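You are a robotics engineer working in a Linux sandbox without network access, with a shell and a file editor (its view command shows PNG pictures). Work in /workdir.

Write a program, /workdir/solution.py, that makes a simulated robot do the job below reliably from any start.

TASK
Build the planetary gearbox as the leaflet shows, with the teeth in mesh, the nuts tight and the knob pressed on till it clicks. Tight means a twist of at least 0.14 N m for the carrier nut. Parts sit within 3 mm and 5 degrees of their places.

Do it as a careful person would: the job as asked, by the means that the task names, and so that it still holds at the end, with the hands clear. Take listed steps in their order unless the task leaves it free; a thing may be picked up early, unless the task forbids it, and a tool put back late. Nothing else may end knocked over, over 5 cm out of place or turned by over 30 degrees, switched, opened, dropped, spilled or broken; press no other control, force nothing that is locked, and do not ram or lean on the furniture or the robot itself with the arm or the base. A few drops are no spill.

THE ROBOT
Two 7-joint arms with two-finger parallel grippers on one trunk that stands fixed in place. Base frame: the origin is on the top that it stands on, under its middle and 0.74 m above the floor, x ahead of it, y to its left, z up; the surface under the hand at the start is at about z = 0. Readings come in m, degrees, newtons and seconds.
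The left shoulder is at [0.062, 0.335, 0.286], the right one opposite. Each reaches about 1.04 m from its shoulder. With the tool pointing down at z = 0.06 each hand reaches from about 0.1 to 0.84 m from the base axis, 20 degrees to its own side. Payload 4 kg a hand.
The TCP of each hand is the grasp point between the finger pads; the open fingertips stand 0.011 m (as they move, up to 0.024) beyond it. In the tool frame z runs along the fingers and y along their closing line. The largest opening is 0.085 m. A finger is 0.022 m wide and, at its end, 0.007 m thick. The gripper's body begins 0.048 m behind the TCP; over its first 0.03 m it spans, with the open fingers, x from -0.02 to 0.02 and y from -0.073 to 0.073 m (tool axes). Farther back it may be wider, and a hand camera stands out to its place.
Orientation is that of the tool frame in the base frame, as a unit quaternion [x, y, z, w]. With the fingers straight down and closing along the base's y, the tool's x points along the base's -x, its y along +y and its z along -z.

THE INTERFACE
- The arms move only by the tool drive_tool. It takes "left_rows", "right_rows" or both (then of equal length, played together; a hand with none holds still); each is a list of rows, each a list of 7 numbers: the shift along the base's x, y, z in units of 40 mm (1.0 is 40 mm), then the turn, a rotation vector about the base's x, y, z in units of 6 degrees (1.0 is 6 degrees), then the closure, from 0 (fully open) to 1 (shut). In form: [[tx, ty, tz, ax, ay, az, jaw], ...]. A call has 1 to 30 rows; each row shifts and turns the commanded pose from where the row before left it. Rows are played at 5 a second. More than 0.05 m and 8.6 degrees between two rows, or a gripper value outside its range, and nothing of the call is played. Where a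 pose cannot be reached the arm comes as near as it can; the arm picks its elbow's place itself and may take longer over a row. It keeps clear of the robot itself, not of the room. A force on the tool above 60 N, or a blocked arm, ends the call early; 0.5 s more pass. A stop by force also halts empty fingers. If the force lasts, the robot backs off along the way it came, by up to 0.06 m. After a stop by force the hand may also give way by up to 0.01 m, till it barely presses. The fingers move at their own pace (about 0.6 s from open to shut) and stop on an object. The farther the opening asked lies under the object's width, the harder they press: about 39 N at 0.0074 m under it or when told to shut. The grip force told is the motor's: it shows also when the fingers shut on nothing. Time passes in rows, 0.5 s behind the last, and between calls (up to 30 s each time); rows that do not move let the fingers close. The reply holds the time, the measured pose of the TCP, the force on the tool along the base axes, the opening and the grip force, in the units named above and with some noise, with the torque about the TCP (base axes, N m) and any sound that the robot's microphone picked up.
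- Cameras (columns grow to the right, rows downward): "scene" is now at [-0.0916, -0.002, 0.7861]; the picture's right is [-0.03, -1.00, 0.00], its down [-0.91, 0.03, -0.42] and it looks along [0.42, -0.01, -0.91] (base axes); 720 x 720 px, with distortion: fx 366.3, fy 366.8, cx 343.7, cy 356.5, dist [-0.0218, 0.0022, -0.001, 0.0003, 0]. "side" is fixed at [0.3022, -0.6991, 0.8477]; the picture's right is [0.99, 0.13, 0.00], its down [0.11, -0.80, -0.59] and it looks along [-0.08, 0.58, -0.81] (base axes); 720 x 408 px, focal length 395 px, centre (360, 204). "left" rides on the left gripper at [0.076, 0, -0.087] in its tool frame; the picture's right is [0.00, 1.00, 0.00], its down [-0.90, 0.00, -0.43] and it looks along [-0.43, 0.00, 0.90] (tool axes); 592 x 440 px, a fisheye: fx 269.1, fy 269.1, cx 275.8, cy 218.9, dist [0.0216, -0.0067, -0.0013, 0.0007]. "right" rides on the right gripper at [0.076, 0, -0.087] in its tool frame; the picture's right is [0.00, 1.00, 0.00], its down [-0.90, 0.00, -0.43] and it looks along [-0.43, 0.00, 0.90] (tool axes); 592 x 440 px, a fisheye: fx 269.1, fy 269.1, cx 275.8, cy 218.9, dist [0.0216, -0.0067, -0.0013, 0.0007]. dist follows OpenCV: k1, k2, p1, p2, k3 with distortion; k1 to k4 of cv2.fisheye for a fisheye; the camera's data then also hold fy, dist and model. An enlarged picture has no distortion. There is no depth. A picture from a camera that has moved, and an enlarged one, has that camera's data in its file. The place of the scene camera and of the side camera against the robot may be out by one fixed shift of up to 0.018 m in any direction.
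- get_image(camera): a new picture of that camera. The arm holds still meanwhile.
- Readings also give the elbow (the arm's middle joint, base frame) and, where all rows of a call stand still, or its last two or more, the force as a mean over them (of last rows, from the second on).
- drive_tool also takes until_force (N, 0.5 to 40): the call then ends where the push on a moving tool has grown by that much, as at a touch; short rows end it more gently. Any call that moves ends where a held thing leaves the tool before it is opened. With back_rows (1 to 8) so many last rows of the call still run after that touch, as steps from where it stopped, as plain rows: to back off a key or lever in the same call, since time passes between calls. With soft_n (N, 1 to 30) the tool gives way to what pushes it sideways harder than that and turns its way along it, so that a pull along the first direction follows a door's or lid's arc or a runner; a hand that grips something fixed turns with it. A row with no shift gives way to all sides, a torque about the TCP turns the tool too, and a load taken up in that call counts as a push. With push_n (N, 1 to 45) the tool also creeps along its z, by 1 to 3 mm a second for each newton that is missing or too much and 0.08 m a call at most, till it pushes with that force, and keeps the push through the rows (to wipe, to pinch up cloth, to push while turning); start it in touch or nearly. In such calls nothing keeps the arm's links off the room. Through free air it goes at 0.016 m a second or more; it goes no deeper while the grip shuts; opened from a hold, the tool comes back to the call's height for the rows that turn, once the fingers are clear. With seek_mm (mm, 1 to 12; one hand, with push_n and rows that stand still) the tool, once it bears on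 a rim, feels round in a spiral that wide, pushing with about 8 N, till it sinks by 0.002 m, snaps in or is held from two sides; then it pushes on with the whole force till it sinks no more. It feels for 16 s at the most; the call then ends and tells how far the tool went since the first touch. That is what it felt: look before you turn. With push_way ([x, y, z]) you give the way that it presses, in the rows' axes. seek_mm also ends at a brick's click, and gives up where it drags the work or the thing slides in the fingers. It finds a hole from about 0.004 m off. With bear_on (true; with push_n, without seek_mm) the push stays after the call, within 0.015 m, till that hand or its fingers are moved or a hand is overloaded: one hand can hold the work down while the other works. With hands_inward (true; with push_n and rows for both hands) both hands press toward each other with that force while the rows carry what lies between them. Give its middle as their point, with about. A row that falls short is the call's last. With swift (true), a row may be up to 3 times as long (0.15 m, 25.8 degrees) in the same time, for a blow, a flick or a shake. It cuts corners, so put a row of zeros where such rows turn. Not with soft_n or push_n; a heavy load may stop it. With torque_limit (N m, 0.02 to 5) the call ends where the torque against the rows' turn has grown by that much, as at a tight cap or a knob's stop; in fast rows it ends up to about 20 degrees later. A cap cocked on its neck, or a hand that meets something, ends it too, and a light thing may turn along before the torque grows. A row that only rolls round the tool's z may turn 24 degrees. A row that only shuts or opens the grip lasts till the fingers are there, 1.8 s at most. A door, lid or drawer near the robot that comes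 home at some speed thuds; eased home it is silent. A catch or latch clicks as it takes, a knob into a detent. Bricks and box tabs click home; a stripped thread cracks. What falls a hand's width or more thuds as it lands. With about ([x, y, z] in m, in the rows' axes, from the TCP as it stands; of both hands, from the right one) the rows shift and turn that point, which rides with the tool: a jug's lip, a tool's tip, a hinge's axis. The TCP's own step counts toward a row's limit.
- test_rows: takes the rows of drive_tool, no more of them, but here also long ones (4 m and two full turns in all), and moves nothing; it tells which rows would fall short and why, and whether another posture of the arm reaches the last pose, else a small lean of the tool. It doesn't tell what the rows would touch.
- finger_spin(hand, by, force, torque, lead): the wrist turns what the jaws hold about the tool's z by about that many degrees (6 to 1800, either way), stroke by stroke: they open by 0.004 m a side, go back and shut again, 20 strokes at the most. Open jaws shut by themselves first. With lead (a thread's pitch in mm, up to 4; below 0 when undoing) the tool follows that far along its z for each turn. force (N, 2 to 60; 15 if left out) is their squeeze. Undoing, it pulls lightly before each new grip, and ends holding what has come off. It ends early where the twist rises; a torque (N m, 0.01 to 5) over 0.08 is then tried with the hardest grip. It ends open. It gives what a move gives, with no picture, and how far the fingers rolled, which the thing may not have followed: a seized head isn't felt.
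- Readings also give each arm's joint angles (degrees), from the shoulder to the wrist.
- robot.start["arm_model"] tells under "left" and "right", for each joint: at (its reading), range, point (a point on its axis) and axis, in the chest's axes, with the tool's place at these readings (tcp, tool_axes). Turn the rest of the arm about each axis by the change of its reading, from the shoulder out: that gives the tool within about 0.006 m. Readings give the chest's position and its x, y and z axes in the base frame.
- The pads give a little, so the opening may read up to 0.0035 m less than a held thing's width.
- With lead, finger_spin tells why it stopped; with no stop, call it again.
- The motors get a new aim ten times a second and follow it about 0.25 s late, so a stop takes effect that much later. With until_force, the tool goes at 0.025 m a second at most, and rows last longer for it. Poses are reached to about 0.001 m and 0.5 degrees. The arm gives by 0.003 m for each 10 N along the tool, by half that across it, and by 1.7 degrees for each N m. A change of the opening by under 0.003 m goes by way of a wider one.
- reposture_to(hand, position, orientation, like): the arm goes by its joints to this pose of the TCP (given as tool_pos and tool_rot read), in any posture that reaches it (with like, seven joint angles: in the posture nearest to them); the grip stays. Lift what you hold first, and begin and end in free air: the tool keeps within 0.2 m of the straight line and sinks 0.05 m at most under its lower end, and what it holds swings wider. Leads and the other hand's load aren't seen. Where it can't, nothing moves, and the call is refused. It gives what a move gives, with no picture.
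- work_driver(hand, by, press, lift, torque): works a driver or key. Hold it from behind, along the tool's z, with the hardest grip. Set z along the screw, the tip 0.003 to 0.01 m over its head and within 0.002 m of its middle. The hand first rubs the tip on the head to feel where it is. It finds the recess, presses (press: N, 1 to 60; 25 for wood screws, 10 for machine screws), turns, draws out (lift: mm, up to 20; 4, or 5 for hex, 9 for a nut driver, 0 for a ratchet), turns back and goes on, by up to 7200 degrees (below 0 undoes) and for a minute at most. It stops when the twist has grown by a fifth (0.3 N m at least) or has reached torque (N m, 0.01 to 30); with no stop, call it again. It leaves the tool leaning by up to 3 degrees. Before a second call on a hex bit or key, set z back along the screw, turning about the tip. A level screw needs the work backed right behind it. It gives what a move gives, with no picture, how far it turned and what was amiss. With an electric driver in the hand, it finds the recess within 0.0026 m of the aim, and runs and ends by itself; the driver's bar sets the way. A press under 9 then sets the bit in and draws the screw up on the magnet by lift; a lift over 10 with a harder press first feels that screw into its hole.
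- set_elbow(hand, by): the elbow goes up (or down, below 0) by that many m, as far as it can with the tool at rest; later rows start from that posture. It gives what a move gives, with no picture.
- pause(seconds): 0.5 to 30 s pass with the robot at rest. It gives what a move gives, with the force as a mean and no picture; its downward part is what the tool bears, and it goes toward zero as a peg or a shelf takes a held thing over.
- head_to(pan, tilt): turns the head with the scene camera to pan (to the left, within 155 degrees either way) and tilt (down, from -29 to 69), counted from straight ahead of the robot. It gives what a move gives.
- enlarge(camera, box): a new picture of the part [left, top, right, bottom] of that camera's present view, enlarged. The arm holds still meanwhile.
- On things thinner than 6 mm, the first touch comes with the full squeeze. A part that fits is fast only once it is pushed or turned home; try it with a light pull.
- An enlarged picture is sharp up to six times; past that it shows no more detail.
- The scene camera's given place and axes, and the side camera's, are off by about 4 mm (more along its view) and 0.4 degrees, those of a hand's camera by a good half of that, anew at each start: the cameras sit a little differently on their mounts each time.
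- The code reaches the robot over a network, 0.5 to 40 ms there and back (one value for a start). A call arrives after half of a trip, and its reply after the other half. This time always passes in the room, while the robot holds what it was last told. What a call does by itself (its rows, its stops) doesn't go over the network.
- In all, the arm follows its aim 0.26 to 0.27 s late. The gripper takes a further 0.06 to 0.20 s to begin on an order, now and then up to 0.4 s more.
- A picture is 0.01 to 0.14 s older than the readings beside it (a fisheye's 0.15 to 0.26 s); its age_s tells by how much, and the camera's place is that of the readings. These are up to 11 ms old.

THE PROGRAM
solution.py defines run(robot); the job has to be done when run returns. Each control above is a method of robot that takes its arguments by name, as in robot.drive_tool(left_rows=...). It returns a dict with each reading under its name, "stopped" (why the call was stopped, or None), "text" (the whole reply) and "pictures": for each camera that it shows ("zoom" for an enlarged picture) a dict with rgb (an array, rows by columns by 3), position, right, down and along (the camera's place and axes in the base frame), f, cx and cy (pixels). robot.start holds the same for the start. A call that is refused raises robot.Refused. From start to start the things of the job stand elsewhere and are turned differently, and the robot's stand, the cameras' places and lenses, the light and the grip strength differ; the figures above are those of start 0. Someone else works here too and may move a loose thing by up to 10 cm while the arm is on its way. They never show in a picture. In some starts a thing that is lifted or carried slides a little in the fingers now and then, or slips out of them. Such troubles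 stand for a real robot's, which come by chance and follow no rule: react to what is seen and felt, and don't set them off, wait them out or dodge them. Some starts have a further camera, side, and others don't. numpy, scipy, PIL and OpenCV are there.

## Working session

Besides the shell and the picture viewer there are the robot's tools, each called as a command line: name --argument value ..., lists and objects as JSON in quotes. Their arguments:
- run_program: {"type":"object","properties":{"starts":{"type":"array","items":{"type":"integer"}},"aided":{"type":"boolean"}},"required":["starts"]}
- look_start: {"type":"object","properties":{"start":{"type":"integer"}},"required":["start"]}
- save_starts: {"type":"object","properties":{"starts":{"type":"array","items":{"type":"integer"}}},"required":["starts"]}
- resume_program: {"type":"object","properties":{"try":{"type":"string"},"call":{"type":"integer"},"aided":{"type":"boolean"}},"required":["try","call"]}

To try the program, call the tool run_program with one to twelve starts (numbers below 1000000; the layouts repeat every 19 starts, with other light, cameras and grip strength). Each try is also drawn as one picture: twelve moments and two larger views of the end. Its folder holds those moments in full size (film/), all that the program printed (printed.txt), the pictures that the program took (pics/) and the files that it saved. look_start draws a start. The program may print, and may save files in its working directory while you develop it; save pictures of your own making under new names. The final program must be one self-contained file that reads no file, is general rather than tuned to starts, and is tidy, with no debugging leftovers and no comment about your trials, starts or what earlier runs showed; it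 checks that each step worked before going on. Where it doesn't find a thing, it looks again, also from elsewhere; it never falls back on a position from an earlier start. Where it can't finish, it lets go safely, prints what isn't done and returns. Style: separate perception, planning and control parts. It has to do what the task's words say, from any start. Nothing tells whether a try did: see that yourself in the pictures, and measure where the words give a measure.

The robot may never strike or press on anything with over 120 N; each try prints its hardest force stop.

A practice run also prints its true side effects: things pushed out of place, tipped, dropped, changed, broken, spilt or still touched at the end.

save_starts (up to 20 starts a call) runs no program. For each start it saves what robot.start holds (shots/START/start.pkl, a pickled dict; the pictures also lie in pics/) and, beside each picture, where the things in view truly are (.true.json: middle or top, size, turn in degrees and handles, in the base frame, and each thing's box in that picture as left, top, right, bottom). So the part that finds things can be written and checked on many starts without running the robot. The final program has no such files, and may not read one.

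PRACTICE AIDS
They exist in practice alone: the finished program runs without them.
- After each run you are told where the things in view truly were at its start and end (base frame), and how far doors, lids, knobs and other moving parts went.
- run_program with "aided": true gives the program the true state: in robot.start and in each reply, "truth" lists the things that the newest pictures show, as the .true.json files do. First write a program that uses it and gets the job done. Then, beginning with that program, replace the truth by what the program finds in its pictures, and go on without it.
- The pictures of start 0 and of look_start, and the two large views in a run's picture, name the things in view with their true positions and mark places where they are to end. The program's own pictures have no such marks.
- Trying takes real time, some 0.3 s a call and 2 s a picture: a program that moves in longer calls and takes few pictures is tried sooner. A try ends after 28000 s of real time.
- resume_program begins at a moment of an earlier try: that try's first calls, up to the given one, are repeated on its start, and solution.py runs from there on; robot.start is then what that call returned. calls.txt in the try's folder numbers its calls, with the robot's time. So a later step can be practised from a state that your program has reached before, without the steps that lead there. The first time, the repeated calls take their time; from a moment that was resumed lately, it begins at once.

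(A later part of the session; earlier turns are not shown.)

```bash
cd /workdir; cat src/b_vision.py
```

```text
# ======================================================================
# Perception: cameras and colours
# ======================================================================

# Log ratios red/green and blue/green, less those of the table top.
HUES = {'table': (0, 0), 'grey': (0.15, 0.15), 'blue': (-0.2, 0.5), 'yellow': (0.27, -0.85),
        'orange': (0.68, -0.45), 'red': (1.08, 0.03), 'green': (-0.48, -0.26)}
LABELS = {name: k for k, name in enumerate([*HUES, 'dark', 'unseen'])}
GLARE = np.log(235)


def remap(image, pixels, outside=np.nan):
    """Samples a float image at pixels of any shape."""
    flat = pixels.reshape(-1, 2).astype(np.float32)
    grid = np.resize(flat, (len(flat) // 1000 + 1, 1000, 2))
    values = cv2.remap(image, grid, None, cv2.INTER_LINEAR, borderValue=[outside] * 4)
    return values.reshape(-1, *image.shape[2:])[:len(flat)].reshape(pixels.shape[:-1] + image.shape[2:])


def chroma(log):
    return np.stack([log[..., 0] - log[..., 1], log[..., 2] - log[..., 1]], -1)


class Camera:
    """What has been learnt about a camera: its error on the mount and how it renders the table's colour."""

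    def __init__(self):
        self.error = np.zeros(6)      # shift (m) and turn (rad) in its own axes
        self.shift = np.zeros(3)      # shift in the base frame
        self.table = None
        self.calibrated = False


class View:
    """A picture with its geometry."""

    def __init__(self, picture, camera):
        self.picture, self.camera = picture, camera
        u, _, vt = np.linalg.svd(np.array([picture['right'], picture['down'], picture['along']]).T)
        self.given_axes = u @ vt
        self.given_origin = np.array(picture['position'], float)

    def frame(self, error=None):
        error = self.camera.error if error is None else error
        origin = self.given_origin + self.given_axes @ error[:3] + self.camera.shift
        return origin, self.given_axes @ Rotation.from_rotvec(error[3:]).as_matrix()

    @property
    def origin(self):
        return self.frame()[0]

    def project(self, points, error=None):
        """Pixels of points; far outside the picture for those behind the camera."""
        origin, axes = self.frame(error)
        local = (points - origin) @ axes
        depth = np.maximum(local[..., 2], 1e-6)
        x, y = local[..., 0] / depth, local[..., 1] / depth
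        picture = self.picture
        if picture.get('model') == 'fisheye':
            k, r = picture['dist'], np.hypot(x, y) + 1e-12
            t = np.arctan(r)
            gain = np.where(t < 1.05, t * (1 + k[0] * t**2 + k[1] * t**4 + k[2] * t**6 + k[3] * t**8) / r, 100)
            x, y = x * gain, y * gain
        elif 'dist' in picture:
            k1, k2, p1, p2, k3 = picture['dist']
            s = np.minimum(x * x + y * y, 4)
            gain = 1 + k1 * s + k2 * s**2 + k3 * s**3
            x, y = x * gain + 2 * p1 * x * y + p2 * (s + 2 * x * x), y * gain + p1 * (s + 2 * y * y) + 2 * p2 * x * y
        pixels = np.stack([picture['cx'] + picture['f'] * x, picture['cy'] + picture.get('fy', picture['f']) * y], -1)
        return np.clip(pixels - 0.5, -1e4, 1e4)

    def sample(self, image, points, outside=np.nan):
        return remap(image, self.project(points), outside)

    def scale(self, point):
        """Pixels per m at a point."""
        return self.picture['f'] / np.linalg.norm(point - self.origin)

    @cached_property
    def log(self):
        return np.log(cv2.GaussianBlur(self.picture['rgb'].astype(np.float32), (0, 0), 0.6) + 8)

    def learn_table_colour(self, points):
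        """Takes the commonest light colour at these points for the table's."""
        log = self.sample(self.log, points).reshape(-1, 3)
        log = log[log[:, 1] > 4.2]
        if len(log) < 300:
            raise Setback('the table is not in view')
        hue = chroma(log)
        alike = np.linalg.norm(hue[::len(hue) // 200, None] - hue, axis=-1) < 0.04
        self.camera.table = np.median(log[alike[alike.sum(1).argmax()]], 0)

    def labels(self, log, light):
        """The colour class of each log colour, where the bare table has this log brightness."""
        hue = chroma(log - self.camera.table)
        shade = log.max(-1) - light
        nearest_hue = np.stack([np.linalg.norm(hue - h, axis=-1) for h in HUES.values()]).argmin(0)
        dull = (nearest_hue <= LABELS['grey']) | (shade < -1.5)
        cases = {'unseen': np.isnan(shade), 'grey': log.min(-1) > GLARE, 'dark': dull & (shade < -0.62)}
        return np.select(list(cases.values()), [LABELS[name] for name in cases], nearest_hue).astype(np.uint8)

    def mask(self, colour):
        """Where the picture has a colour, as a float image."""
        if colour == 'dark':
            light = np.percentile(self.log.max(-1), 95)
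            return (self.log.max(-1) < min(light, self.camera.table[1] + 0.2) - 0.55).astype(np.float32)
        way = np.subtract(HUES[colour], HUES['grey'])
        hue = chroma(self.log - self.camera.table) - HUES['grey']
        depth = hue @ way / np.linalg.norm(way)
        return ((depth > (0.42 if colour == 'green' else 0.28)) & (depth > 0.87 * np.linalg.norm(hue, axis=-1))).astype(np.float32)


# ======================================================================
# Perception: the table from afar
# ======================================================================

CELL = 2.5 * MM
MAP = np.stack(np.meshgrid(np.arange(-0.5, 1.0, CELL), np.arange(-1.0, 1.0, CELL), [0.008], indexing='ij'), -1)[:, :, 0]
AHEAD = np.s_[240:380:2, 260:540:2]


def disc(radius):
    size = 2 * int(round(radius / CELL)) + 1
    return cv2.getStructuringElement(cv2.MORPH_ELLIPSE, (size, size))


def cell_of(point):
    index = np.round((np.asarray(point)[:2] - MAP[0, 0, :2]) / CELL).astype(int)
    return tuple(np.clip(index, 0, np.array(MAP.shape[:2]) - 1))


def hidden_by(spheres, origin):
    """The map cells that these spheres (x, y, z, radius) hide from a point."""
    rays = (MAP[::3, ::3] - origin).astype(np.float32)
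    rays /= np.linalg.norm(rays, axis=-1, keepdims=True)
    hidden = np.zeros(rays.shape[:2], bool)
    for centre, radius in zip((spheres[:, :3] - origin).astype(np.float32), spheres[:, 3]):
        distance = np.linalg.norm(centre)
        if distance > 1.2 * radius + 0.01:
            hidden |= rays @ centre > np.sqrt(distance**2 - radius**2)
    return cv2.resize(hidden.astype(np.uint8), MAP.shape[1::-1], interpolation=cv2.INTER_NEAREST) > 0


class Overview:
    """A picture laid out on the table's plane and sorted into colours."""

    def __init__(self, view, robot_spheres):
        self.view = view
        hidden = hidden_by(robot_spheres, view.origin)
        if view.camera.table is None:
            view.learn_table_colour(MAP[AHEAD][~hidden[AHEAD]])
        log = view.sample(view.log, MAP)
        tint = cv2.blur(np.nan_to_num(log) - view.camera.table.astype(np.float32), (3, 3))
        plain = (np.linalg.norm(chroma(tint), axis=-1) < 0.06) & (abs(tint[..., 1]) < 0.33) & ~hidden
        self.table = cv2.morphologyEx(plain.astype(np.uint8), cv2.MORPH_OPEN, disc(0.008)) > 0
        weight = cv2.blur(self.table.astype(np.float32), (41, 41))
        total = cv2.blur(np.where(self.table[..., None], log, 0).astype(np.float32), (41, 41))
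        bare = (total + 0.02 * view.camera.table) / (weight[..., None] + 0.02)
        self.labels = view.labels(log, bare[..., 1])
        self.contrast = abs(log - bare).max(-1) + 2 * np.linalg.norm(chroma(log - bare), axis=-1)
        self.masked = hidden | (self.labels == LABELS['unseen'])
        sharp = view.picture['f'] * view.origin[2] / ((MAP - view.origin)**2).sum(-1) > 1 / (5 * MM)
        self.clearance = sharp * CELL * cv2.distanceTransform((~self.masked).astype(np.uint8), cv2.DIST_L2, 5)

    def shows(self, thing, margin):
        """Whether the picture shows the table sharply for this far round a thing's middle."""
        return self.clearance[cell_of(thing.foot)] > margin

    def blobs(self, colour, allowed, gaps=CELL):
        """The patches of a colour, each as the map points in it."""
        mask = ((self.labels == LABELS[colour]) & allowed).astype(np.uint8)
        count, index, stats, _ = cv2.connectedComponentsWithStats(cv2.morphologyEx(mask, cv2.MORPH_CLOSE, disc(gaps)))
        for k in range(1, count):
            if stats[k, cv2.CC_STAT_AREA] * CELL**2 > (7 * MM)**2:
                yield MAP[index == k]

    def things(self, room):
        """What lies on the table where it can be seen well."""
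        free = room.open_table(MAP)
        found = []
        for part, least, most in ((RING, 0.09, 0.17), (SUN, 0.02, 0.08), (PLANET, 0.02, 0.08),
                                  (CARRIER, 0.04, 0.11), (KNOB, 0.018, 0.065)):
            for points in self.blobs(part.colour, free, 2 * CELL):
                centre = circle_centre(points) if part is RING else points.mean(0) * [1, 1, 0]
                if least < bounding_box(points)[1][0] < most and len(points) * CELL**2 > (15 * MM)**2:
                    lobes = (((points - centre) @ [1, 1j, 0])**3).sum()
                    found.append(Thing(part, centre, np.angle(lobes, deg=True) / 3 if part.period else 0.0))
        found += self.oblongs('base', (PLATE_HALF, PLATE_HALF), 'grey', free) + self.oblongs('rack', RACK_HALF, 'dark', free)
        bulk = np.vstack([thing.solids() for thing in found] + [np.zeros((0, 4))])
        found += [Thing(NUT, spot) for spot in self.specks(free) if (level_distance(bulk, spot) > bulk[:, 2] + 0.008).all()]
        for thing in found:
            thing.doubt = 0 if self.shows(thing, 0.025) else 1
        return [thing for thing in found if self.shows(thing, 0.01) and self.stands_alone(thing)]

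    def specks(self, free):
        """Places where something of a nut's size differs from the table round it."""
        inner, outer = disc(0.0075).astype(np.float32), disc(0.027) - np.pad(disc(0.017), 4).astype(np.float32)
        contrast = np.fmin(self.contrast, 0.8).astype(np.float32)
        shown = (~self.masked).astype(np.float32)
        round_about = cv2.filter2D(contrast * shown, -1, outer) / (cv2.filter2D(shown, -1, outer) + 1e-3)
        scores = cv2.filter2D(contrast, -1, inner / inner.sum()) - round_about
        dull = np.isin(self.labels, [LABELS[name] for name in ('table', 'grey', 'dark')]).astype(np.float32)
        peaks = (scores == cv2.dilate(scores, disc(0.015))) & (scores > 0.36) & (round_about < 0.3)
        peaks &= (cv2.blur(dull, (9, 9)) > 0.7) & ~self.masked
        return MAP[peaks & (cv2.erode(free.astype(np.uint8), disc(0.015)) > 0)] * [1, 1, 0]

    def oblongs(self, kind, half, colour, free):
        """The thing with this outline, if the picture has its colour inside of it and the table outside."""
        shown = free & ~self.masked
        table = self.labels == LABELS['table']
        image = cv2.blur((((self.labels == LABELS[colour]) * 1.0 - table) * shown).astype(np.float32), (3, 3))
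        points, normals = outline(*half, 12)
        probes = np.vstack([points - 0.005 * normals, points + 0.005 * normals])
        weights = np.repeat([1, -1], len(points)) / len(points)

        def best_of(centres, yaws):
            scores = np.array([remap(image, (centres[:, None] + probes @ spin(UP, yaw).T - MAP[0, 0])[..., 1::-1] / CELL, 0) @ weights
                               for yaw in yaws])
            turn, place = np.unravel_index(scores.argmax(), scores.shape)
            return scores.max(), centres[place], yaws[turn]

        centres = MAP[::2, ::2][cv2.blur((shown & ~table).astype(np.float32), (9, 9))[::2, ::2] > 0.8] * [1, 1, 0]
        if not len(centres):
            return []
        _, centre, yaw = best_of(centres, np.arange(0, 90 if half[0] == half[1] else 180, 4.0))
        nearby = np.stack(np.meshgrid(*[np.arange(-5, 6) * MM] * 2, [0]), -1).reshape(-1, 3)
        score, centre, yaw = best_of(centre + nearby, yaw + np.arange(-4, 4.1, 0.5))
        return [Thing(kind, centre, yaw)] if score > 1.15 else []

    def stands_alone(self, thing):
        """Whether the table shows round a part, as it doesn't round one that is printed or built in."""
        if not isinstance(thing.kind, Part):
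            return True
        cells = [cell_of(thing.foot + (thing.kind.radius + 0.017) * unit(a)) for a in range(0, 360, 15)]
        shown = [self.labels[cell] == LABELS['table'] for cell in cells if not self.masked[cell]]
        return sum(shown) > 0.3 * len(shown)


def outline(half_length, half_breadth, count):
    """Points on the sides of a rectangle, so many on each, and the outward normals there."""
    normals = np.repeat(unit(np.arange(4) * 90.0), count, 0)
    points = normals + np.cross(UP, normals) * np.tile(np.linspace(-0.92, 0.92, count), 4)[:, None]
    return points * [half_length, half_breadth, 0], normals


def bounding_box(points):
    """Middle, (length, breadth) and heading of the least rectangle round some points."""
    (x, y), (a, b), angle = cv2.minAreaRect(points[:, :2].astype(np.float32))
    return np.array([x, y, 0]), (max(a, b) + CELL, min(a, b) + CELL), angle if a >= b else angle + 90


def circle_centre(points):
    terms = np.column_stack([2 * points[:, :2], np.ones(len(points))])
    return np.append(np.linalg.lstsq(terms, (points[:, :2]**2).sum(1), rcond=None)[0][:2], 0)


def camera_shift(origin, seen, known):
    """The shift of a camera that takes the places it has seen to the known ones."""
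    pairs = [(a.foot, b.foot) for a in seen for b in known
             if a.kind == b.kind and level_distance(a.foot, b.foot) < 0.035]
    if not pairs:
        return np.zeros(3)
    a, b = np.array(pairs).transpose(1, 0, 2)

    def misfit(shift):
        moved = origin + shift + (a - origin) * (origin[2] + shift[2]) / origin[2]
        return np.concatenate([(moved - b)[:, :2].ravel() / 0.003, shift / 0.015])

    return least_squares(misfit, np.zeros(3), loss='soft_l1').x


def read_room(overviews, shoulders):
    """The table's edges and the leaflet's foot, from where the table's colour shows."""
    table = np.any([overview.table for overview in overviews], 0).astype(np.uint8)
    _, index, stats, _ = cv2.connectedComponentsWithStats(table)
    table = index == 1 + stats[1:, cv2.CC_STAT_AREA].argmax()
    centre, _, yaw = bounding_box(MAP[table])
    ahead = unit(nearest(yaw + 90, heading_of(centre), 180))
    across = np.cross(UP, ahead)
    edges = [(normal, (MAP[table] @ normal).max() + CELL) for normal in (ahead, -ahead, across, -across)]
    walls = []
    for normal, limit in edges:
        beyond = (abs(MAP @ normal - limit - 0.03) < 0.01) & (level_distance(MAP, centre) < 0.7)
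        labels = np.concatenate([overview.labels[beyond & ~overview.masked] for overview in overviews])
        if (limit - shoulders @ normal).min() > 0.13 and np.sum(labels == LABELS['dark']) <= 0.2 * len(labels):
            walls.append((normal, limit))
    feet = []
    for place in np.arange(-edges[3][1] + 0.05, edges[2][1] - 0.05, 0.005):
        line = place * across + (edges[0][1] - np.arange(0.15, 0.36, CELL))[:, None] * ahead
        shows = [table[cell_of(point)] for point in line]
        if any(shows) and not shows[0]:
            feet.append(line[shows.index(True)] + 0.004 * ahead)
    return Room(edges, walls, longest_line(np.array(feet), heading_of(ahead)) if len(feet) > 30 else None)


def longest_line(points, heading):
    """Middle, normal and half length of the line, about square to a heading, that most of the points lie on."""
    normals = unit(heading + np.arange(-20, 20.1, 0.5))
    depths = normals @ points.T
    near = abs(depths[:, :, None] - depths[:, None]) < 0.005
    turn, through = np.unravel_index(near.sum(-1).argmax(), depths.shape)
    normal, along = normals[turn], np.cross(UP, normals[turn])
    first, last = np.sort(points[near[turn, through]] @ along)[[0, -1]]
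    return normal * depths[turn, through] + along * (first + last) / 2, normal, (last - first) / 2


# ======================================================================
# Perception: parts and base close up
# ======================================================================

def on_circles(rows, count):
    """Points on level circles, and the outward normals there."""
    normals = np.tile(unit(np.arange(count) * 360 / count), (len(rows), 1))
    rows = np.repeat(rows, count, 0)
    return rows[:, [0, 1, 3]] + normals * rows[:, 2:3], normals


class Matcher:
    """Scores places of a model by the edges and colours that a picture has there."""

    def __init__(self, view, near, blur):
        self.view = view
        scale = view.scale(near)
        self.sigma = max(blur * scale, 0.7)
        smooth = cv2.GaussianBlur(view.log, (0, 0), self.sigma)
        gx, gy = (cv2.Sobel(smooth, cv2.CV_32F, *order, scale=self.sigma / 8) for order in ((1, 0), (0, 1)))
        xx, yy, xy = (gx * gx).sum(-1), (gy * gy).sum(-1), (gx * gy).sum(-1)
        self.edges = np.stack([xx - yy, 2 * xy], -1) / (xx + yy + 0.035**2)[..., None]

    def edge_score(self, points, normals, shifts):
        """For each shift, how well the picture's edges run along those of the model."""
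        middle = points + shifts.mean(0)
        run = self.view.project(middle + np.cross(UP, normals) * MM) - self.view.project(middle)
        angle = 2 * np.arctan2(run[:, 0], -run[:, 1])
        found = self.view.sample(self.edges, points + shifts[:, None], 0)
        return np.maximum(found[..., 0] * np.cos(angle) + found[..., 1] * np.sin(angle), 0).mean(1)

    def part_score(self, thing, shifts, mask):
        (rims, normals), (paint, _) = on_circles(thing.kind.rims, 24), on_circles(thing.kind.paint, 12)
        painted = self.view.sample(mask, thing.place(paint) + shifts[:, None], 0).mean(1)
        scores = painted.copy()
        worth = painted >= 0.6 * painted.max()
        scores[worth] += 2 * self.edge_score(thing.place(rims), thing.place(normals) - thing.foot, shifts[worth])
        return scores


def find_edges(view, image, points, normals, span, falling=False):
    """Looks along each normal for the clearest edge. Gives its pixel, the normal in pixels per m, and its strength."""
    steps = np.linspace(-span, span, 33)
    profile = view.sample(image, points[:, None] + steps[:, None] * normals[:, None])
    slope = gaussian_filter1d(profile, 1.3, axis=1, order=1, mode='nearest')
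    strength = np.nan_to_num(-slope if falling else np.linalg.norm(slope, axis=-1))
    k = (strength * (1 - 0.5 * (steps / span)**2))[:, 1:-1].argmax(1) + 1
    a, b, c = (strength[np.arange(len(k)), k + d] for d in (-1, 0, 1))
    offset = steps[k] + (steps[1] - steps[0]) * np.clip(0.5 * (a - c) / np.minimum(a - 2 * b + c, -1e-9), -1, 1)
    run = view.project(points + np.cross(UP, normals) * MM) - view.project(points)
    across = run[:, ::-1] * [1, -1] / (np.linalg.norm(run, axis=1, keepdims=True) + 1e-9)
    return view.project(points + offset[:, None] * normals), across / view.scale(points.mean(0)), b * (b >= np.maximum(a, c))


def refine_part(view, thing, slack, hinge):
    """Fits a part's rims to the picture. Gives the part and the share of the rims that found their edge.

    slack holds how far it may lie from the guess: along z (m), and turned about the hinge and across it (degrees).
    """
    points, normals = on_circles(thing.kind.rims, 60)
    top = UP * thing.kind.rims[0, 3]
    priors = np.array([0.01, 0.01, slack[0], slack[1], slack[2], 10 if thing.kind.period else 0.001])

    def posed(x):
        x = x * priors
        lean = Rotation.from_rotvec(x[3] * hinge + x[4] * np.cross(UP, hinge), degrees=True).as_matrix() @ thing.lean
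        return Thing(thing.kind, thing.foot + x[:3] + (thing.lean - lean) @ top, thing.yaw + x[5], True, lean)

    x = np.zeros(6)
    wide = 2.5 if thing.kind is RING else 1
    for span in np.array([1.1, 0.8, 0.6]) * MM * wide:
        now = posed(x)
        pixels, across, strength = find_edges(view, view.log, now.place(points), now.place(normals) - now.foot, span)
        seen = strength > 0.12 * span / MM / 16

        def misfit(x):
            return ((view.project(posed(x).place(points)) - pixels) * across).sum(1)[seen] / (0.15 * MM * wide)

        def robust(x):
            e = misfit(x)
            return np.concatenate([0.4 * np.sign(e) * np.sqrt(np.log1p(e * e)), x])

        x = least_squares(robust, x, diff_step=1e-4, x_scale=0.1, max_nfev=25).x
    return posed(x), (abs(misfit(x)) < 1.5).sum() / len(points)


def locate_part(view, guess, span, heights=(0,), slack=(0.3 * MM, 0.1, 0.1), hinge=unit(0), turn=0):
    """Searches for a part within span of the guess, at these heights over it and turned by up to turn.

    Gives None if the part isn't there.
    """
    part = guess.kind
    step = (1.2 if part in (RING, CARRIER) else 0.8) * MM
    matcher, mask = Matcher(view, guess.foot, 0.45 * step), view.mask(part.colour)
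    line = np.arange(-int(span / step), int(span / step) + 1) * step
    best, best_score = None, -1
    for height in heights:
        shifts = np.stack(np.meshgrid(line, line, [height]), -1).reshape(-1, 3)
        for yaw in guess.yaw + np.arange(-turn, turn + 1, 2):
            scores = matcher.part_score(Thing(part, guess.foot, yaw, lean=guess.lean), shifts, mask)
            if scores.max() > best_score:
                best, best_score = Thing(part, guess.foot + shifts[scores.argmax()], yaw, lean=guess.lean), scores.max()
    thing, support = refine_part(view, best, slack, hinge)
    painted = view.sample(mask, thing.place(on_circles(part.paint, 24)[0]), 0).mean()
    return thing if support > 0.25 and painted > 0.5 else None


def locate_on_seat(view, seat, base):
    """The part that sits on a seat or is stuck above it, or None."""
    seated = Thing(seat.part, seat.foot(base, seat.height), base.yaw, True)
    for heights in ([0], np.arange(0, seat.entry - seat.height + 3 * MM, 2 * MM)):
        thing = locate_part(view, seated, 0.003, heights=heights)
        if thing:
            ray = thing.foot + thing.kind.rims[0, 3] * UP - view.origin
            thing.foot = thing.foot + ray * ((seated.foot - thing.foot)[:2] @ ray[:2]) / (ray[:2] @ ray[:2])
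            if seat.holds(thing, base):
                break
    return thing


def greyness(view):
    """An image that is 1 on bare metal, 0 on the table and undefined on other colours."""
    log = cv2.GaussianBlur(view.log, (0, 0), 0.8) - view.camera.table.astype(np.float32)
    grey = np.array(HUES['grey'], np.float32)
    hue = chroma(log)
    share = hue @ grey / (grey @ grey)
    other = (np.linalg.norm(hue - np.clip(share, -0.5, 1.3)[..., None] * grey, axis=-1) > 0.2) | (log.max(-1) < -1.5)
    return np.select([view.log.min(-1) > GLARE, other], [1, np.nan], np.clip(share, 0, 1)).astype(np.float32)


def locate_base(views, guess, spans=(4, 2, 1.5), calibrate=False):
    """Fits the outline of the base's plate, and with calibrate the camera's error too. None if it isn't there."""
    points, normals = outline(PLATE_HALF, PLATE_HALF, 50)
    points += (PLATE_TOP - PLATE_BEVEL) * UP
    camera = views[0].camera
    images = [greyness(view) for view in views]
    priors = np.array([0.03, 0.03, 10] + [0.003] * 3 + [0.007] * 3)
    start = camera.error

    def posed(x):
        x = x * priors[:len(x)]
        return Thing('base', guess.foot + [x[0], x[1], 0], guess.yaw + x[2], True), start + x[3:] if calibrate else start

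    x = np.zeros(9 if calibrate else 3)
    for span in np.array(spans) * MM:
        base, camera.error = posed(x)
        border, outward = base.place(points), base.place(normals) - base.foot
        edges = []
        for view, image in zip(views, images):
            pixels, across, strength = find_edges(view, image, border, outward, span, falling=True)
            edges.append((view, pixels, across, strength > min(0.2 * span / MM / 16, 0.08)))

        def misfit(x):
            base, error = posed(x)
            return np.concatenate([((view.project(base.place(points), error) - pixels) * across).sum(1)[seen]
                                   for view, pixels, across, seen in edges])

        def robust(x):
            e = misfit(x) / (span / 6)
            return np.concatenate([0.4 * np.sign(e) * np.sqrt(np.log1p(e * e)), x])

        x = least_squares(robust, x, diff_step=1e-4, x_scale=0.1, max_nfev=30).x
    sides = np.concatenate([np.flatnonzero(seen) // 50 for *_, seen in edges])[abs(misfit(x)) < 0.5 * MM]
    fitted = min(np.sum(sides % 2 == 0), np.sum(sides % 2 == 1)) >= 12 * len(views)
    base, camera.error = posed(x) if fitted else (None, start)
    return base


def turn_to_pins(views, base):
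    """The base, turned by the quarter turns that put its pins where the pictures have them."""
    points, normals = on_circles(circles(*around(36, 5.9, 15), *around(36, 1.6, 60)), 24)
    matchers = [Matcher(view, base.foot, 0.4 * MM) for view in views]
    turned = [Thing('base', base.foot, base.yaw + 90 * k, True) for k in range(4)]
    return max(turned, key=lambda b: sum(m.edge_score(b.place(points), b.place(normals) - b.foot, np.zeros((1, 3)))[0]
                                         for m in matchers))


# ======================================================================
# Perception: what is known of the table
# ======================================================================

class Scene:
    """The room, the base with what is built on it, and the things that lie about."""

    def __init__(self):
        self.room = Room()
        self.base = self.rack = None
        self.loose, self.built = [], []

    def solids(self, but=None):
        things = [thing for thing in (self.base, self.rack, *self.loose) if thing and thing is not but and thing.doubt < 2]
        things += [Thing(seat.part, seat.foot(self.base, seat.height), self.base.yaw, True) for seat in self.built]
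        return np.vstack([thing.solids() for thing in things] + [np.zeros((0, 4))])

    def lying(self, part):
        return [thing for thing in self.loose if thing.kind is part]

    def missing(self):
        """The parts of which fewer are known than the kit has."""
        return [part for part in PARTS if sum(thing.doubt < 2 for thing in self.lying(part))
                + sum(seat.part is part for seat in self.built) < part.count]

    def update(self, overview):
        seen = overview.things(self.room)
        for thing in seen:
            if thing.kind == 'base' and not (self.base and level_distance(self.base.foot, thing.foot) < 0.02):
                thing.yaw = nearest(thing.yaw, self.base.yaw, 90) if self.base else thing.yaw
                self.base = thing
            elif thing.kind == 'rack' and not (self.rack and level_distance(self.rack.foot, thing.foot) < 0.018):
                self.move_rack(thing)
        fixtures = np.vstack([thing.solids() for thing in (self.base, self.rack) if thing] + [np.zeros((0, 4))])
        seen = [thing for thing in seen if isinstance(thing.kind, Part)
                and (level_distance(fixtures, thing.foot) > fixtures[:, 2] + 0.004).all()]
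        for thing in self.loose:
            near = [other for other in seen if other.kind is thing.kind and level_distance(other.foot, thing.foot) < 0.018]
            if near:
                seen.remove(near[0])
                thing.doubt -= thing.doubt > near[0].doubt
            elif thing.kind is not BEARING and thing.foot[2] < 0.005 and overview.shows(thing, thing.kind.radius + 0.02):
                thing.doubt += 1
        self.loose = [thing for thing in self.loose if thing.doubt < 3] + seen

    def move_rack(self, rack):
        """Notes the rack's place, and that of the bearings on it."""
        pegs = np.array([(k * RACK_PITCH, 0, PEG_TOP) for k in range(-2, 3)])
        if self.rack:
            rack.yaw = nearest(rack.yaw, self.rack.yaw, 180)
            for thing in self.lying(BEARING):
                distances = np.linalg.norm(self.rack.place(pegs) - thing.foot, axis=1)
                if distances.min() < 0.02:
                    thing.foot, thing.exact, thing.doubt = rack.place(pegs)[distances.argmin()], False, 0
        else:
            self.loose += [Thing(BEARING, foot) for foot in rack.place(pegs)]
        self.rack = rack
```

```bash
cd /workdir; cat src/c_plan.py
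```

```text
# ======================================================================
# Planning: the robot's body and the room
# ======================================================================

UPPER_ARM, FOREARM, WRIST_TO_TCP = 0.4208, 0.3143, 0.3095
FULL_OPENING = 0.085
HOVER = 0.085                         # height at which a part's foot travels
EASY_JOINTS = np.array([(-170, 170), (-115, 115), (-170, 170), (12, 143), (-130, 130), (12, 115), (-155, 155)])
PARKED = np.array([0, -15, 0, 65, 0, 110, 0.0])


def chain(first, last, count):
    return np.linspace(first, last, count, axis=-2)


# Spheres (x, y, z, radius): the head's post in the base frame, the hand in the tool frame.
POST = np.vstack([chain((0, 0, 0, 0.047), (0, 0, 0.04, 0.04), 2),
                  *[chain((-0.11, y, z, 0.018), (0.047, y, z, 0.018), 8) for y in (-0.015, 0.015) for z in (0.075, 0.105)],
                  chain((0, 0, 0.1, 0.026), (-0.16, 0, 0.8, 0.026), 26), [(-0.14, 0, 0.82, 0.09)]])
HAND = np.array([(0, -0.045, -0.066, 0.028), (0, 0, -0.072, 0.028), (0, 0.045, -0.066, 0.028),
                 (0, 0, -0.105, 0.045), (0, 0, -0.145, 0.046), (0, 0, -0.195, 0.047), (0, 0, -0.25, 0.047),
                 (0.076, 0, -0.095, 0.024), (0.058, -0.025, -0.16, 0.025), (0.058, 0.025, -0.16, 0.025),
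                 (-0.052, 0, -0.115, 0.028)])


def tip_reach(opening):
    """How far the fingertips stand beyond the TCP."""
    return 0.011 + 0.05715 * (np.sqrt(1 - (0.643 - (FULL_OPENING - opening) / 0.1143)**2) - 0.766)


def finger_spheres(opening):
    rows = [(x, 3.5, 3.5, 3.7) for x in (-7.5, 0, 7.5)] + [(x, 5, 14, 7) for x in (-5, 5)] + [(0, 9, 30, 13), (0, 20, 50, 21)]
    return np.array([(x * MM, side * (opening / 2 + out * MM), tip_reach(opening) - up * MM, radius * MM)
                     for x, out, up, radius in rows for side in (-1, 1)])


def tool_axes(facing, tilt=0.0):
    """Tool axes with the camera on the side of this heading and the fingers tilted toward it from straight down."""
    facing, tilt = np.broadcast_arrays(np.float64(facing), np.radians(tilt))
    cos, sin = np.cos(tilt)[..., None], np.sin(tilt)[..., None]
    x, z = unit(facing) * cos + UP * sin, unit(facing) * sin - UP * cos
    return np.stack([x, np.cross(z, x), z], -1)


def carried(spheres, positions, axes):
    """Spheres of the tool frame at each of these poses."""
    centres = positions[:, None] + spheres[:, :3] @ axes.transpose(0, 2, 1)
    return np.concatenate([centres, np.broadcast_to(spheres[:, 3:], (len(positions), len(spheres), 1))], -1)


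def gap(moving, fixed):
    """For each set of moving spheres, its least distance to the fixed ones."""
    a, b = moving[..., :3], fixed[:, :3]
    squares = (a * a).sum(-1)[..., None] + (b * b).sum(-1) - 2 * a @ b.T
    return ((np.sqrt(np.maximum(squares, 0)) - fixed[:, 3]).min(-1) - moving[..., 3]).min(-1)


def gap_to_solids(moving, solids):
    """The same, to upright cylinders (x, y, radius, top)."""
    low = moving[(moving[..., 2] - moving[..., 3]) < 0.1]
    if len(low) and len(solids):
        solids = solids[((solids[:, :2] > low[:, :2].min(0) - 0.1) & (solids[:, :2] < low[:, :2].max(0) + 0.1)).all(1)]
    if not len(low) or not len(solids):
        return np.ones(len(moving))
    a, b = moving[..., :2], solids[:, :2]
    level = np.sqrt(np.maximum((a * a).sum(-1)[..., None] + (b * b).sum(-1) - 2 * a @ b.T, 0)) - solids[:, 2]
    distances = np.hypot(np.maximum(level, 0), np.maximum(moving[..., 2:3] - solids[:, 3], 0))
    return (distances.min(-1) - moving[..., 3]).min(-1)


class Kinematics:
    """One arm's geometry, for many postures at a time."""

    def __init__(self, model, chest):
        points = np.vstack([model['point'], model['tcp']]) + chest
        axes = np.vstack([model['axis'], model['tool_axes']])
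        axes /= np.linalg.norm(axes, axis=1, keepdims=True)
        for k, angle in enumerate(model['at']):
            turn = spin(axes[k], -np.float64(angle))
            points[k + 1:] = (points[k + 1:] - points[k]) @ turn.T + points[k]
            axes[k + 1:] = axes[k + 1:] @ turn.T
        self.points, self.axes = points, axes
        self.foot = points[0] * [1, 1, 0]
        self.shoulder = self.foot + UP * points[1, 2]
        self.handed = np.sign(axes[0, 2])
        self.column = chain((*self.foot, 0.049), (*self.shoulder, 0.049), 10)

    def forward(self, postures):
        """The TCP, the tool's axes, and the joints' points and axes."""
        turn = np.tile(np.eye(3), (len(postures), 1, 1))
        points, axes = [np.tile(self.points[0], (len(postures), 1))], []
        for k in range(7):
            axes.append(turn @ self.axes[k])
            turn = turn @ spin(self.axes[k], postures[:, k])
            points.append(points[-1] + turn @ (self.points[k + 1] - self.points[k]))
        return points[-1], turn @ self.axes[7:].T, np.stack(points[:-1], 1), np.stack(axes, 1)

    def solve(self, positions, axes):
        """Postures with the elbow upright for these poses, and which of them do reach."""
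        wrist = positions - WRIST_TO_TCP * axes[..., 2] - self.shoulder
        heading, out = heading_of(wrist), np.hypot(wrist[:, 0], wrist[:, 1])
        elbow = np.arccos(np.clip(((wrist**2).sum(1) - UPPER_ARM**2 - FOREARM**2) / (2 * UPPER_ARM * FOREARM), -0.9, 0.99))
        lift = np.arctan2(out, wrist[:, 2]) - np.arctan2(FOREARM * np.sin(elbow), UPPER_ARM + FOREARM * np.cos(elbow))
        postures = np.zeros((len(positions), 7))
        postures[:, 0] = self.handed * heading
        postures[:, [1, 3, 5]] = np.degrees(np.stack([lift, elbow, np.maximum(np.pi - lift - elbow, 0.5)], 1))
        postures[:, 6] = self.handed * nearest(heading_of(axes[..., 0]) - heading, 0)
        free = [0, 1, 3, 4, 5, 6]
        for _ in range(14):
            tcp, tool, points, hinges = self.forward(postures)
            error = np.hstack([positions - tcp, 0.3 * np.radians(rotation_between(tool, axes))])
            effect = np.concatenate([np.cross(hinges, tcp[:, None] - points), 0.3 * hinges], 2)[:, free]
            normal = effect @ effect.transpose(0, 2, 1) + 1e-5 * np.eye(6)
            step = np.degrees(np.linalg.solve(normal, effect @ error[..., None])[..., 0])
            postures[:, free] += step * 25 / np.maximum(abs(step).max(1, keepdims=True), 25)
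        return nearest(postures, 0), np.linalg.norm(error, axis=1) < 0.3 * MM

    def spheres(self, postures, extra):
        """Those of the upper arm, of the forearm, and of the hand with these further ones."""
        tcp, tool, points, _ = self.forward(postures)

        def link(first, last, radius, count):
            return np.pad(chain(points[:, first], points[:, last], count), ((0, 0), (0, 0), (0, 1)), constant_values=radius)

        return link(1, 3, 0.056, 9), link(3, 5, 0.054, 7), carried(np.vstack([HAND, extra]), tcp, tool)

    def body(self, posture):
        """All spheres of the arm in one posture."""
        return np.vstack([self.column, *(part[0] for part in self.spheres(posture[None], finger_spheres(0.06)))])


@dataclass
class Room:
    """The table's edges and the walls, as (outward normal, limit), and the leaflet that leans at the far edge."""
    edges: list = field(default_factory=list)
    walls: list = field(default_factory=list)
    leaflet: tuple = None             # the middle of its foot, the way it leans and half its width

    def leaflet_gap(self, points):
        if self.leaflet is None:
            return np.ones(points.shape[:-1])
        middle, back, half = self.leaflet
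        slope = np.radians(58)
        face = np.maximum((points - middle) @ (UP * np.cos(slope) - back * np.sin(slope)), points[..., 2] - 0.29)
        return np.hypot(np.maximum(face, 0), np.maximum(abs((points - middle) @ np.cross(UP, back)) - half, 0))

    def open_table(self, points, margin=0.006):
        """Which points lie on the table, away from its edges and from the leaflet."""
        inside = self.leaflet_gap(points * [1, 1, 0]) > margin
        for normal, limit in self.edges:
            inside &= points @ normal < limit - margin
        return inside

    def gaps(self, spheres):
        """For each set of spheres, its least distance to the walls and to the leaflet."""
        walls = np.min([limit - spheres[..., :3] @ normal for normal, limit in self.walls + [(UP, 10)]], 0)
        return (walls - spheres[..., 3]).min(-1), (self.leaflet_gap(spheres[..., :3]) - spheres[..., 3]).min(-1)


# ======================================================================
# Planning: stances and routes
# ======================================================================

@dataclass
class Stance:
    """A pose of the hand in which it holds a part that stands at some place."""
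    side: str
    part: Part
    facing: float
    tilt: float
    sign: int             # the part's axis lies on the tool's -y side (1) or on its +y side (-1)
    cost: float = 0.0

    @property
    def axes(self):
        return tool_axes(self.facing, self.tilt)

    @property
    def hold(self):
        """The part's foot in the tool frame."""
        part, sin = self.part, np.sin(np.radians(self.tilt))
        tips = max(part.tips, part.ledge + 4.3 * MM) if self.tilt else part.tips
        return np.array([-11 * MM * sin, -self.sign * part.offset, tip_reach(part.width)]) - tips * self.axes[2]

    def position(self, foot):
        return foot - self.axes @ self.hold

    def load(self):
        """Spheres that stand for the part, in the tool frame."""
        yaw = self.facing - 90 * self.sign
        solids = Thing(self.part, np.zeros(3), yaw, True).solids()[::1 + len(self.part.solids) // 15]
        return np.column_stack([self.hold + solids[:, :3] @ self.axes, solids[:, 2]])


def over(foot, height=HOVER):
    return np.array([foot[0], foot[1], height])


def open_width(part):
    return min(part.width + 12 * MM, FULL_OPENING)


class Planner:
    """Chooses where the hands take and put the parts, and how the arms get there."""

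    def __init__(self, arms, scene):
        self.arms, self.scene = arms, scene
        self.failures = []

    def other(self, side):
        return next(arm for arm in self.arms.values() if arm.side != side)

    def slack(self, side, postures, extra, solids, other_posture):
        """How freely the arm stands in each posture: 1 is ample, 0 and less is too tight."""
        kinematics = self.arms[side].kinematics
        upper, fore, hand = kinematics.spheres(postures, extra)
        arm = np.concatenate([upper[:, 2:], fore, hand], 1)
        own = hand[:, :, None, :3] - upper[:, None, :7, :3]
        own = (np.linalg.norm(own, axis=-1) - hand[:, :, None, 3] - upper[:, None, :7, 3]).min((1, 2))
        robot = np.minimum(gap(arm, np.vstack([POST, self.other(side).kinematics.body(other_posture)])),
                           np.minimum(gap(hand, kinematics.column), own))
        walls, leaflet = self.scene.room.gaps(arm)
        table = (hand[:, :len(HAND), 2] - HAND[:, 3]).min(1)
        joints = np.minimum(postures - EASY_JOINTS[:, 0], EASY_JOINTS[:, 1] - postures).min(1)
        return np.min([np.where(joints < 0, joints / 50, 0.4 + joints / 20), (robot - 0.01) / 0.04, (walls - 0.015) / 0.05,
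                       (leaflet - 0.008) / 0.04, (table - 0.004) / 0.02, (gap_to_solids(hand, solids) - MM) / 0.008,
                       np.ones(len(postures))], 0)

    def rank(self, stances, feet, solids):
        """Those stances of one arm and part that are free from their foot up to the travelling height, best first."""
        if not stances:
            return []
        side, part = stances[0].side, stances[0].part
        arm, idle = self.arms[side], self.parking(self.other(side).side)
        feet = np.broadcast_to(feet, (len(stances), 3))
        axes = np.array([stance.axes for stance in stances])
        low = np.array([stance.position(foot) for stance, foot in zip(stances, feet)])
        fingers = finger_spheres(open_width(part))
        slack, alive = np.ones(len(stances)), np.arange(len(stances))
        for share in (0, 0.15, 0.4, 1):
            positions = low[alive] + share * (HOVER - feet[alive, 2:]) * UP
            postures, reached = arm.kinematics.solve(positions, axes[alive])
            slack[alive] = np.minimum(slack[alive], np.where(reached, self.slack(side, postures, fingers, solids, idle), -1))
            postures, alive = postures[slack[alive] > 0], alive[slack[alive] > 0]
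            if not len(alive):
                return []
        for k, posture in zip(alive, postures):
            again = sum(s == side and np.linalg.norm(p - low[k]) < 0.03 and np.linalg.norm(rotation_between(a, axes[k])) < 25
                        for s, p, a in self.failures)
            stances[k].cost = 1 / (slack[k] + 0.05) + abs(stances[k].tilt) / 30 + abs(posture[6]) / 150 + 6 * again
        return sorted((stances[k] for k in alive), key=lambda stance: stance.cost)

    def avoid(self, stance, foot):
        """Notes a stance that didn't work."""
        self.failures.append((stance.side, stance.position(foot), stance.axes))

    def grasps(self, side, thing, tilts=(0,)):
        part = thing.kind
        lines = thing.yaw + np.arange(0, 360, part.period) if part.period else np.arange(0, 360, 15)
        stances = [Stance(side, part, line + 90 * sign, tilt, sign)
                   for line in lines for tilt in tilts for sign in ((1, -1) if part.offset else (1,))]
        return self.rank(stances, thing.foot, self.scene.solids(but=thing))

    def insertions(self, side, seat, signs=(1, -1)):
        base = self.scene.base
        stances = [Stance(side, seat.part, base.yaw + (seat.pin or 0) + line + 90 * sign, 0, sign)
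                   for line in seat.lines for sign in (signs if seat.part.offset else (1, -1))]
        return self.rank(stances, seat.foot(base, seat.release), np.zeros((0, 4)))

    def direct(self, thing, seat):
        """Ways to take a part and put it on its seat with one hand, as (cost, grasp)."""
        ways = []
        for side, arm in self.arms.items():
            for grasp in self.grasps(side, thing)[:6]:
                insertions = self.insertions(side, seat, (grasp.sign,))
                if insertions:
                    ways.append((grasp.cost + insertions[0].cost + 1.5 * arm.parked, grasp))
                    if not thing.kind.offset:
                        break
        return ways

    def spots(self, grasp, thing, seat):
        """Free places where the hand, holding a part like this, can put it down for a better grasp: (cost, foot, stance)."""
        part, base = thing.kind, self.scene.base
        feet = MAP[::12, ::12].reshape(-1, 3) * [1, 1, 0]
        feet = feet[(level_distance(feet, base.foot) < 0.45) & self.scene.room.open_table(feet, part.radius + 0.06)]
        spheres = np.column_stack([feet, np.zeros(len(feet))])[:, None]
        space = np.minimum(gap_to_solids(spheres, self.scene.solids(but=thing)), gap(spheres, POST) - 0.05) - part.radius
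        reach = np.array([level_distance(feet, arm.kinematics.foot) for arm in self.arms.values()])
        merit = np.minimum(space, 0.05) - np.maximum(abs(reach - 0.48) - 0.15, 0).sum(0) - 0.03 * level_distance(feet, thing.foot)
        found = []
        for foot in feet[space > 0.02][np.argsort(-merit[space > 0.02])][:24:3]:
            stances = [Stance(grasp.side, part, facing, grasp.tilt, grasp.sign) for facing in range(0, 360, 20)]
            for stance in self.rank(stances, foot, self.scene.solids(but=thing))[:1]:
                onward = self.direct(Thing(part, foot, stance.facing - 90 * stance.sign, True), seat) if seat else [(0, None)]
                if onward:
                    found.append((stance.cost + min(cost for cost, _ in onward), foot, stance))
            if len(found) == 3:
                break
        return sorted(found, key=lambda spot: spot[0])

    def fetch(self, things, seat):
        """The best of these parts to fetch for a seat, its grasp, and whether it has to be put down on the way."""
        ways = [(cost, thing, grasp, False) for thing in things for cost, grasp in self.direct(thing, seat)]
        if min([way[0] for way in ways], default=99) > 8:
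            grasps = [(grasp, thing) for thing in things for side in self.arms
                      for grasp in self.grasps(side, thing, (0, 15, -15, 30, -30, 45, 55))[:3]]
            for grasp, thing in sorted(grasps, key=lambda pair: pair[0].cost):
                if self.spots(grasp, thing, seat):
                    ways.append((grasp.cost + 6, thing, grasp, True))
                    break
        if not ways:
            raise Setback(f'neither hand can get at the {seat.part.name}')
        return min(ways, key=lambda way: way[0])[1:]

    def parking(self, side, turn=0):
        """A posture high over the table, with the hand's camera looking down."""
        kinematics, room = self.arms[side].kinematics, self.scene.room
        ahead = heading_of(room.edges[0][0]) if room.edges else 0
        postures = np.tile(PARKED, (9, 1))
        offsets = np.array([0, 15, -15, 30, -30, 45, -45, 60, -60])
        postures[:, 0] = kinematics.handed * nearest(ahead + turn + offsets, 0)
        spheres = np.concatenate(kinematics.spheres(postures, finger_spheres(FULL_OPENING)), 1)
        return postures[np.minimum(np.minimum(room.gaps(spheres)[0], gap(spheres, POST)), 0.07).argmax()]

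    def waypoints(self, kinematics, start, goal):
        """Postures that a way may lead through; the first two are its ends."""
        tcp, tool, _, _ = kinematics.forward(np.array([start, goal]))
        nodes = [start, goal, (start + goal) / 2]
        for rise in (0.04, 0.12, 0.25):
            postures, reached = kinematics.solve(tcp + rise * UP, tool)
            nodes += list(postures[reached])
        for lift, elbow, wrist in ((10, 120, 50), (25, 95, 60), (0, 105, 75), (15, 75, 90), (40, 60, 80),
                                   (-8, 135, 53), (-20, 115, 85), PARKED[[1, 3, 5]]):
            nodes += [np.array([node[0], lift, 0, elbow, 0, wrist, node[6]]) for node in nodes[:3]]
        return np.array(nodes)

    def routes(self, side, goal, extra):
        """Lists of postures that lead the arm freely to the goal by straight moves of its joints, quickest first."""
        kinematics, solids, other = self.arms[side].kinematics, self.scene.solids(), self.other(side).posture
        nodes = self.waypoints(kinematics, self.arms[side].posture, goal)
        slack = self.slack(side, nodes, extra, solids, other)
        enough = min(0.5, slack[:2].min() - 0.1)
        nodes = nodes[slack >= enough]

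        @cache
        def free(first, last):
            postures = chain(nodes[first], nodes[last], 4 + int(abs(nodes[last] - nodes[first]).max() / 4))
            tcp = kinematics.forward(postures)[0]
            line = chain(tcp[0], tcp[-1], 20)
            if np.linalg.norm(tcp[:, None] - line, axis=-1).min(1).max() > 0.15 or tcp[:, 2].min() < line[:, 2].min() - 0.04:
                return False
            return self.slack(side, postures, extra, solids, other).min() >= enough

        costs = 30 + abs(nodes[:, None] - nodes).max(-1)
        while (before := dijkstra(costs, indices=1, return_predecessors=True)[1])[0] >= 0:
            path = [0]
            while path[-1] != 1:
                path.append(int(before[path[-1]]))
            legs = list(zip(path, path[1:]))
            blocked = next((leg for leg in legs if not free(*leg)), None)
            if not blocked:
                yield nodes[path[1:]]
            first, last = blocked or legs[0]
            costs[first, last] = costs[last, first] = 0
```

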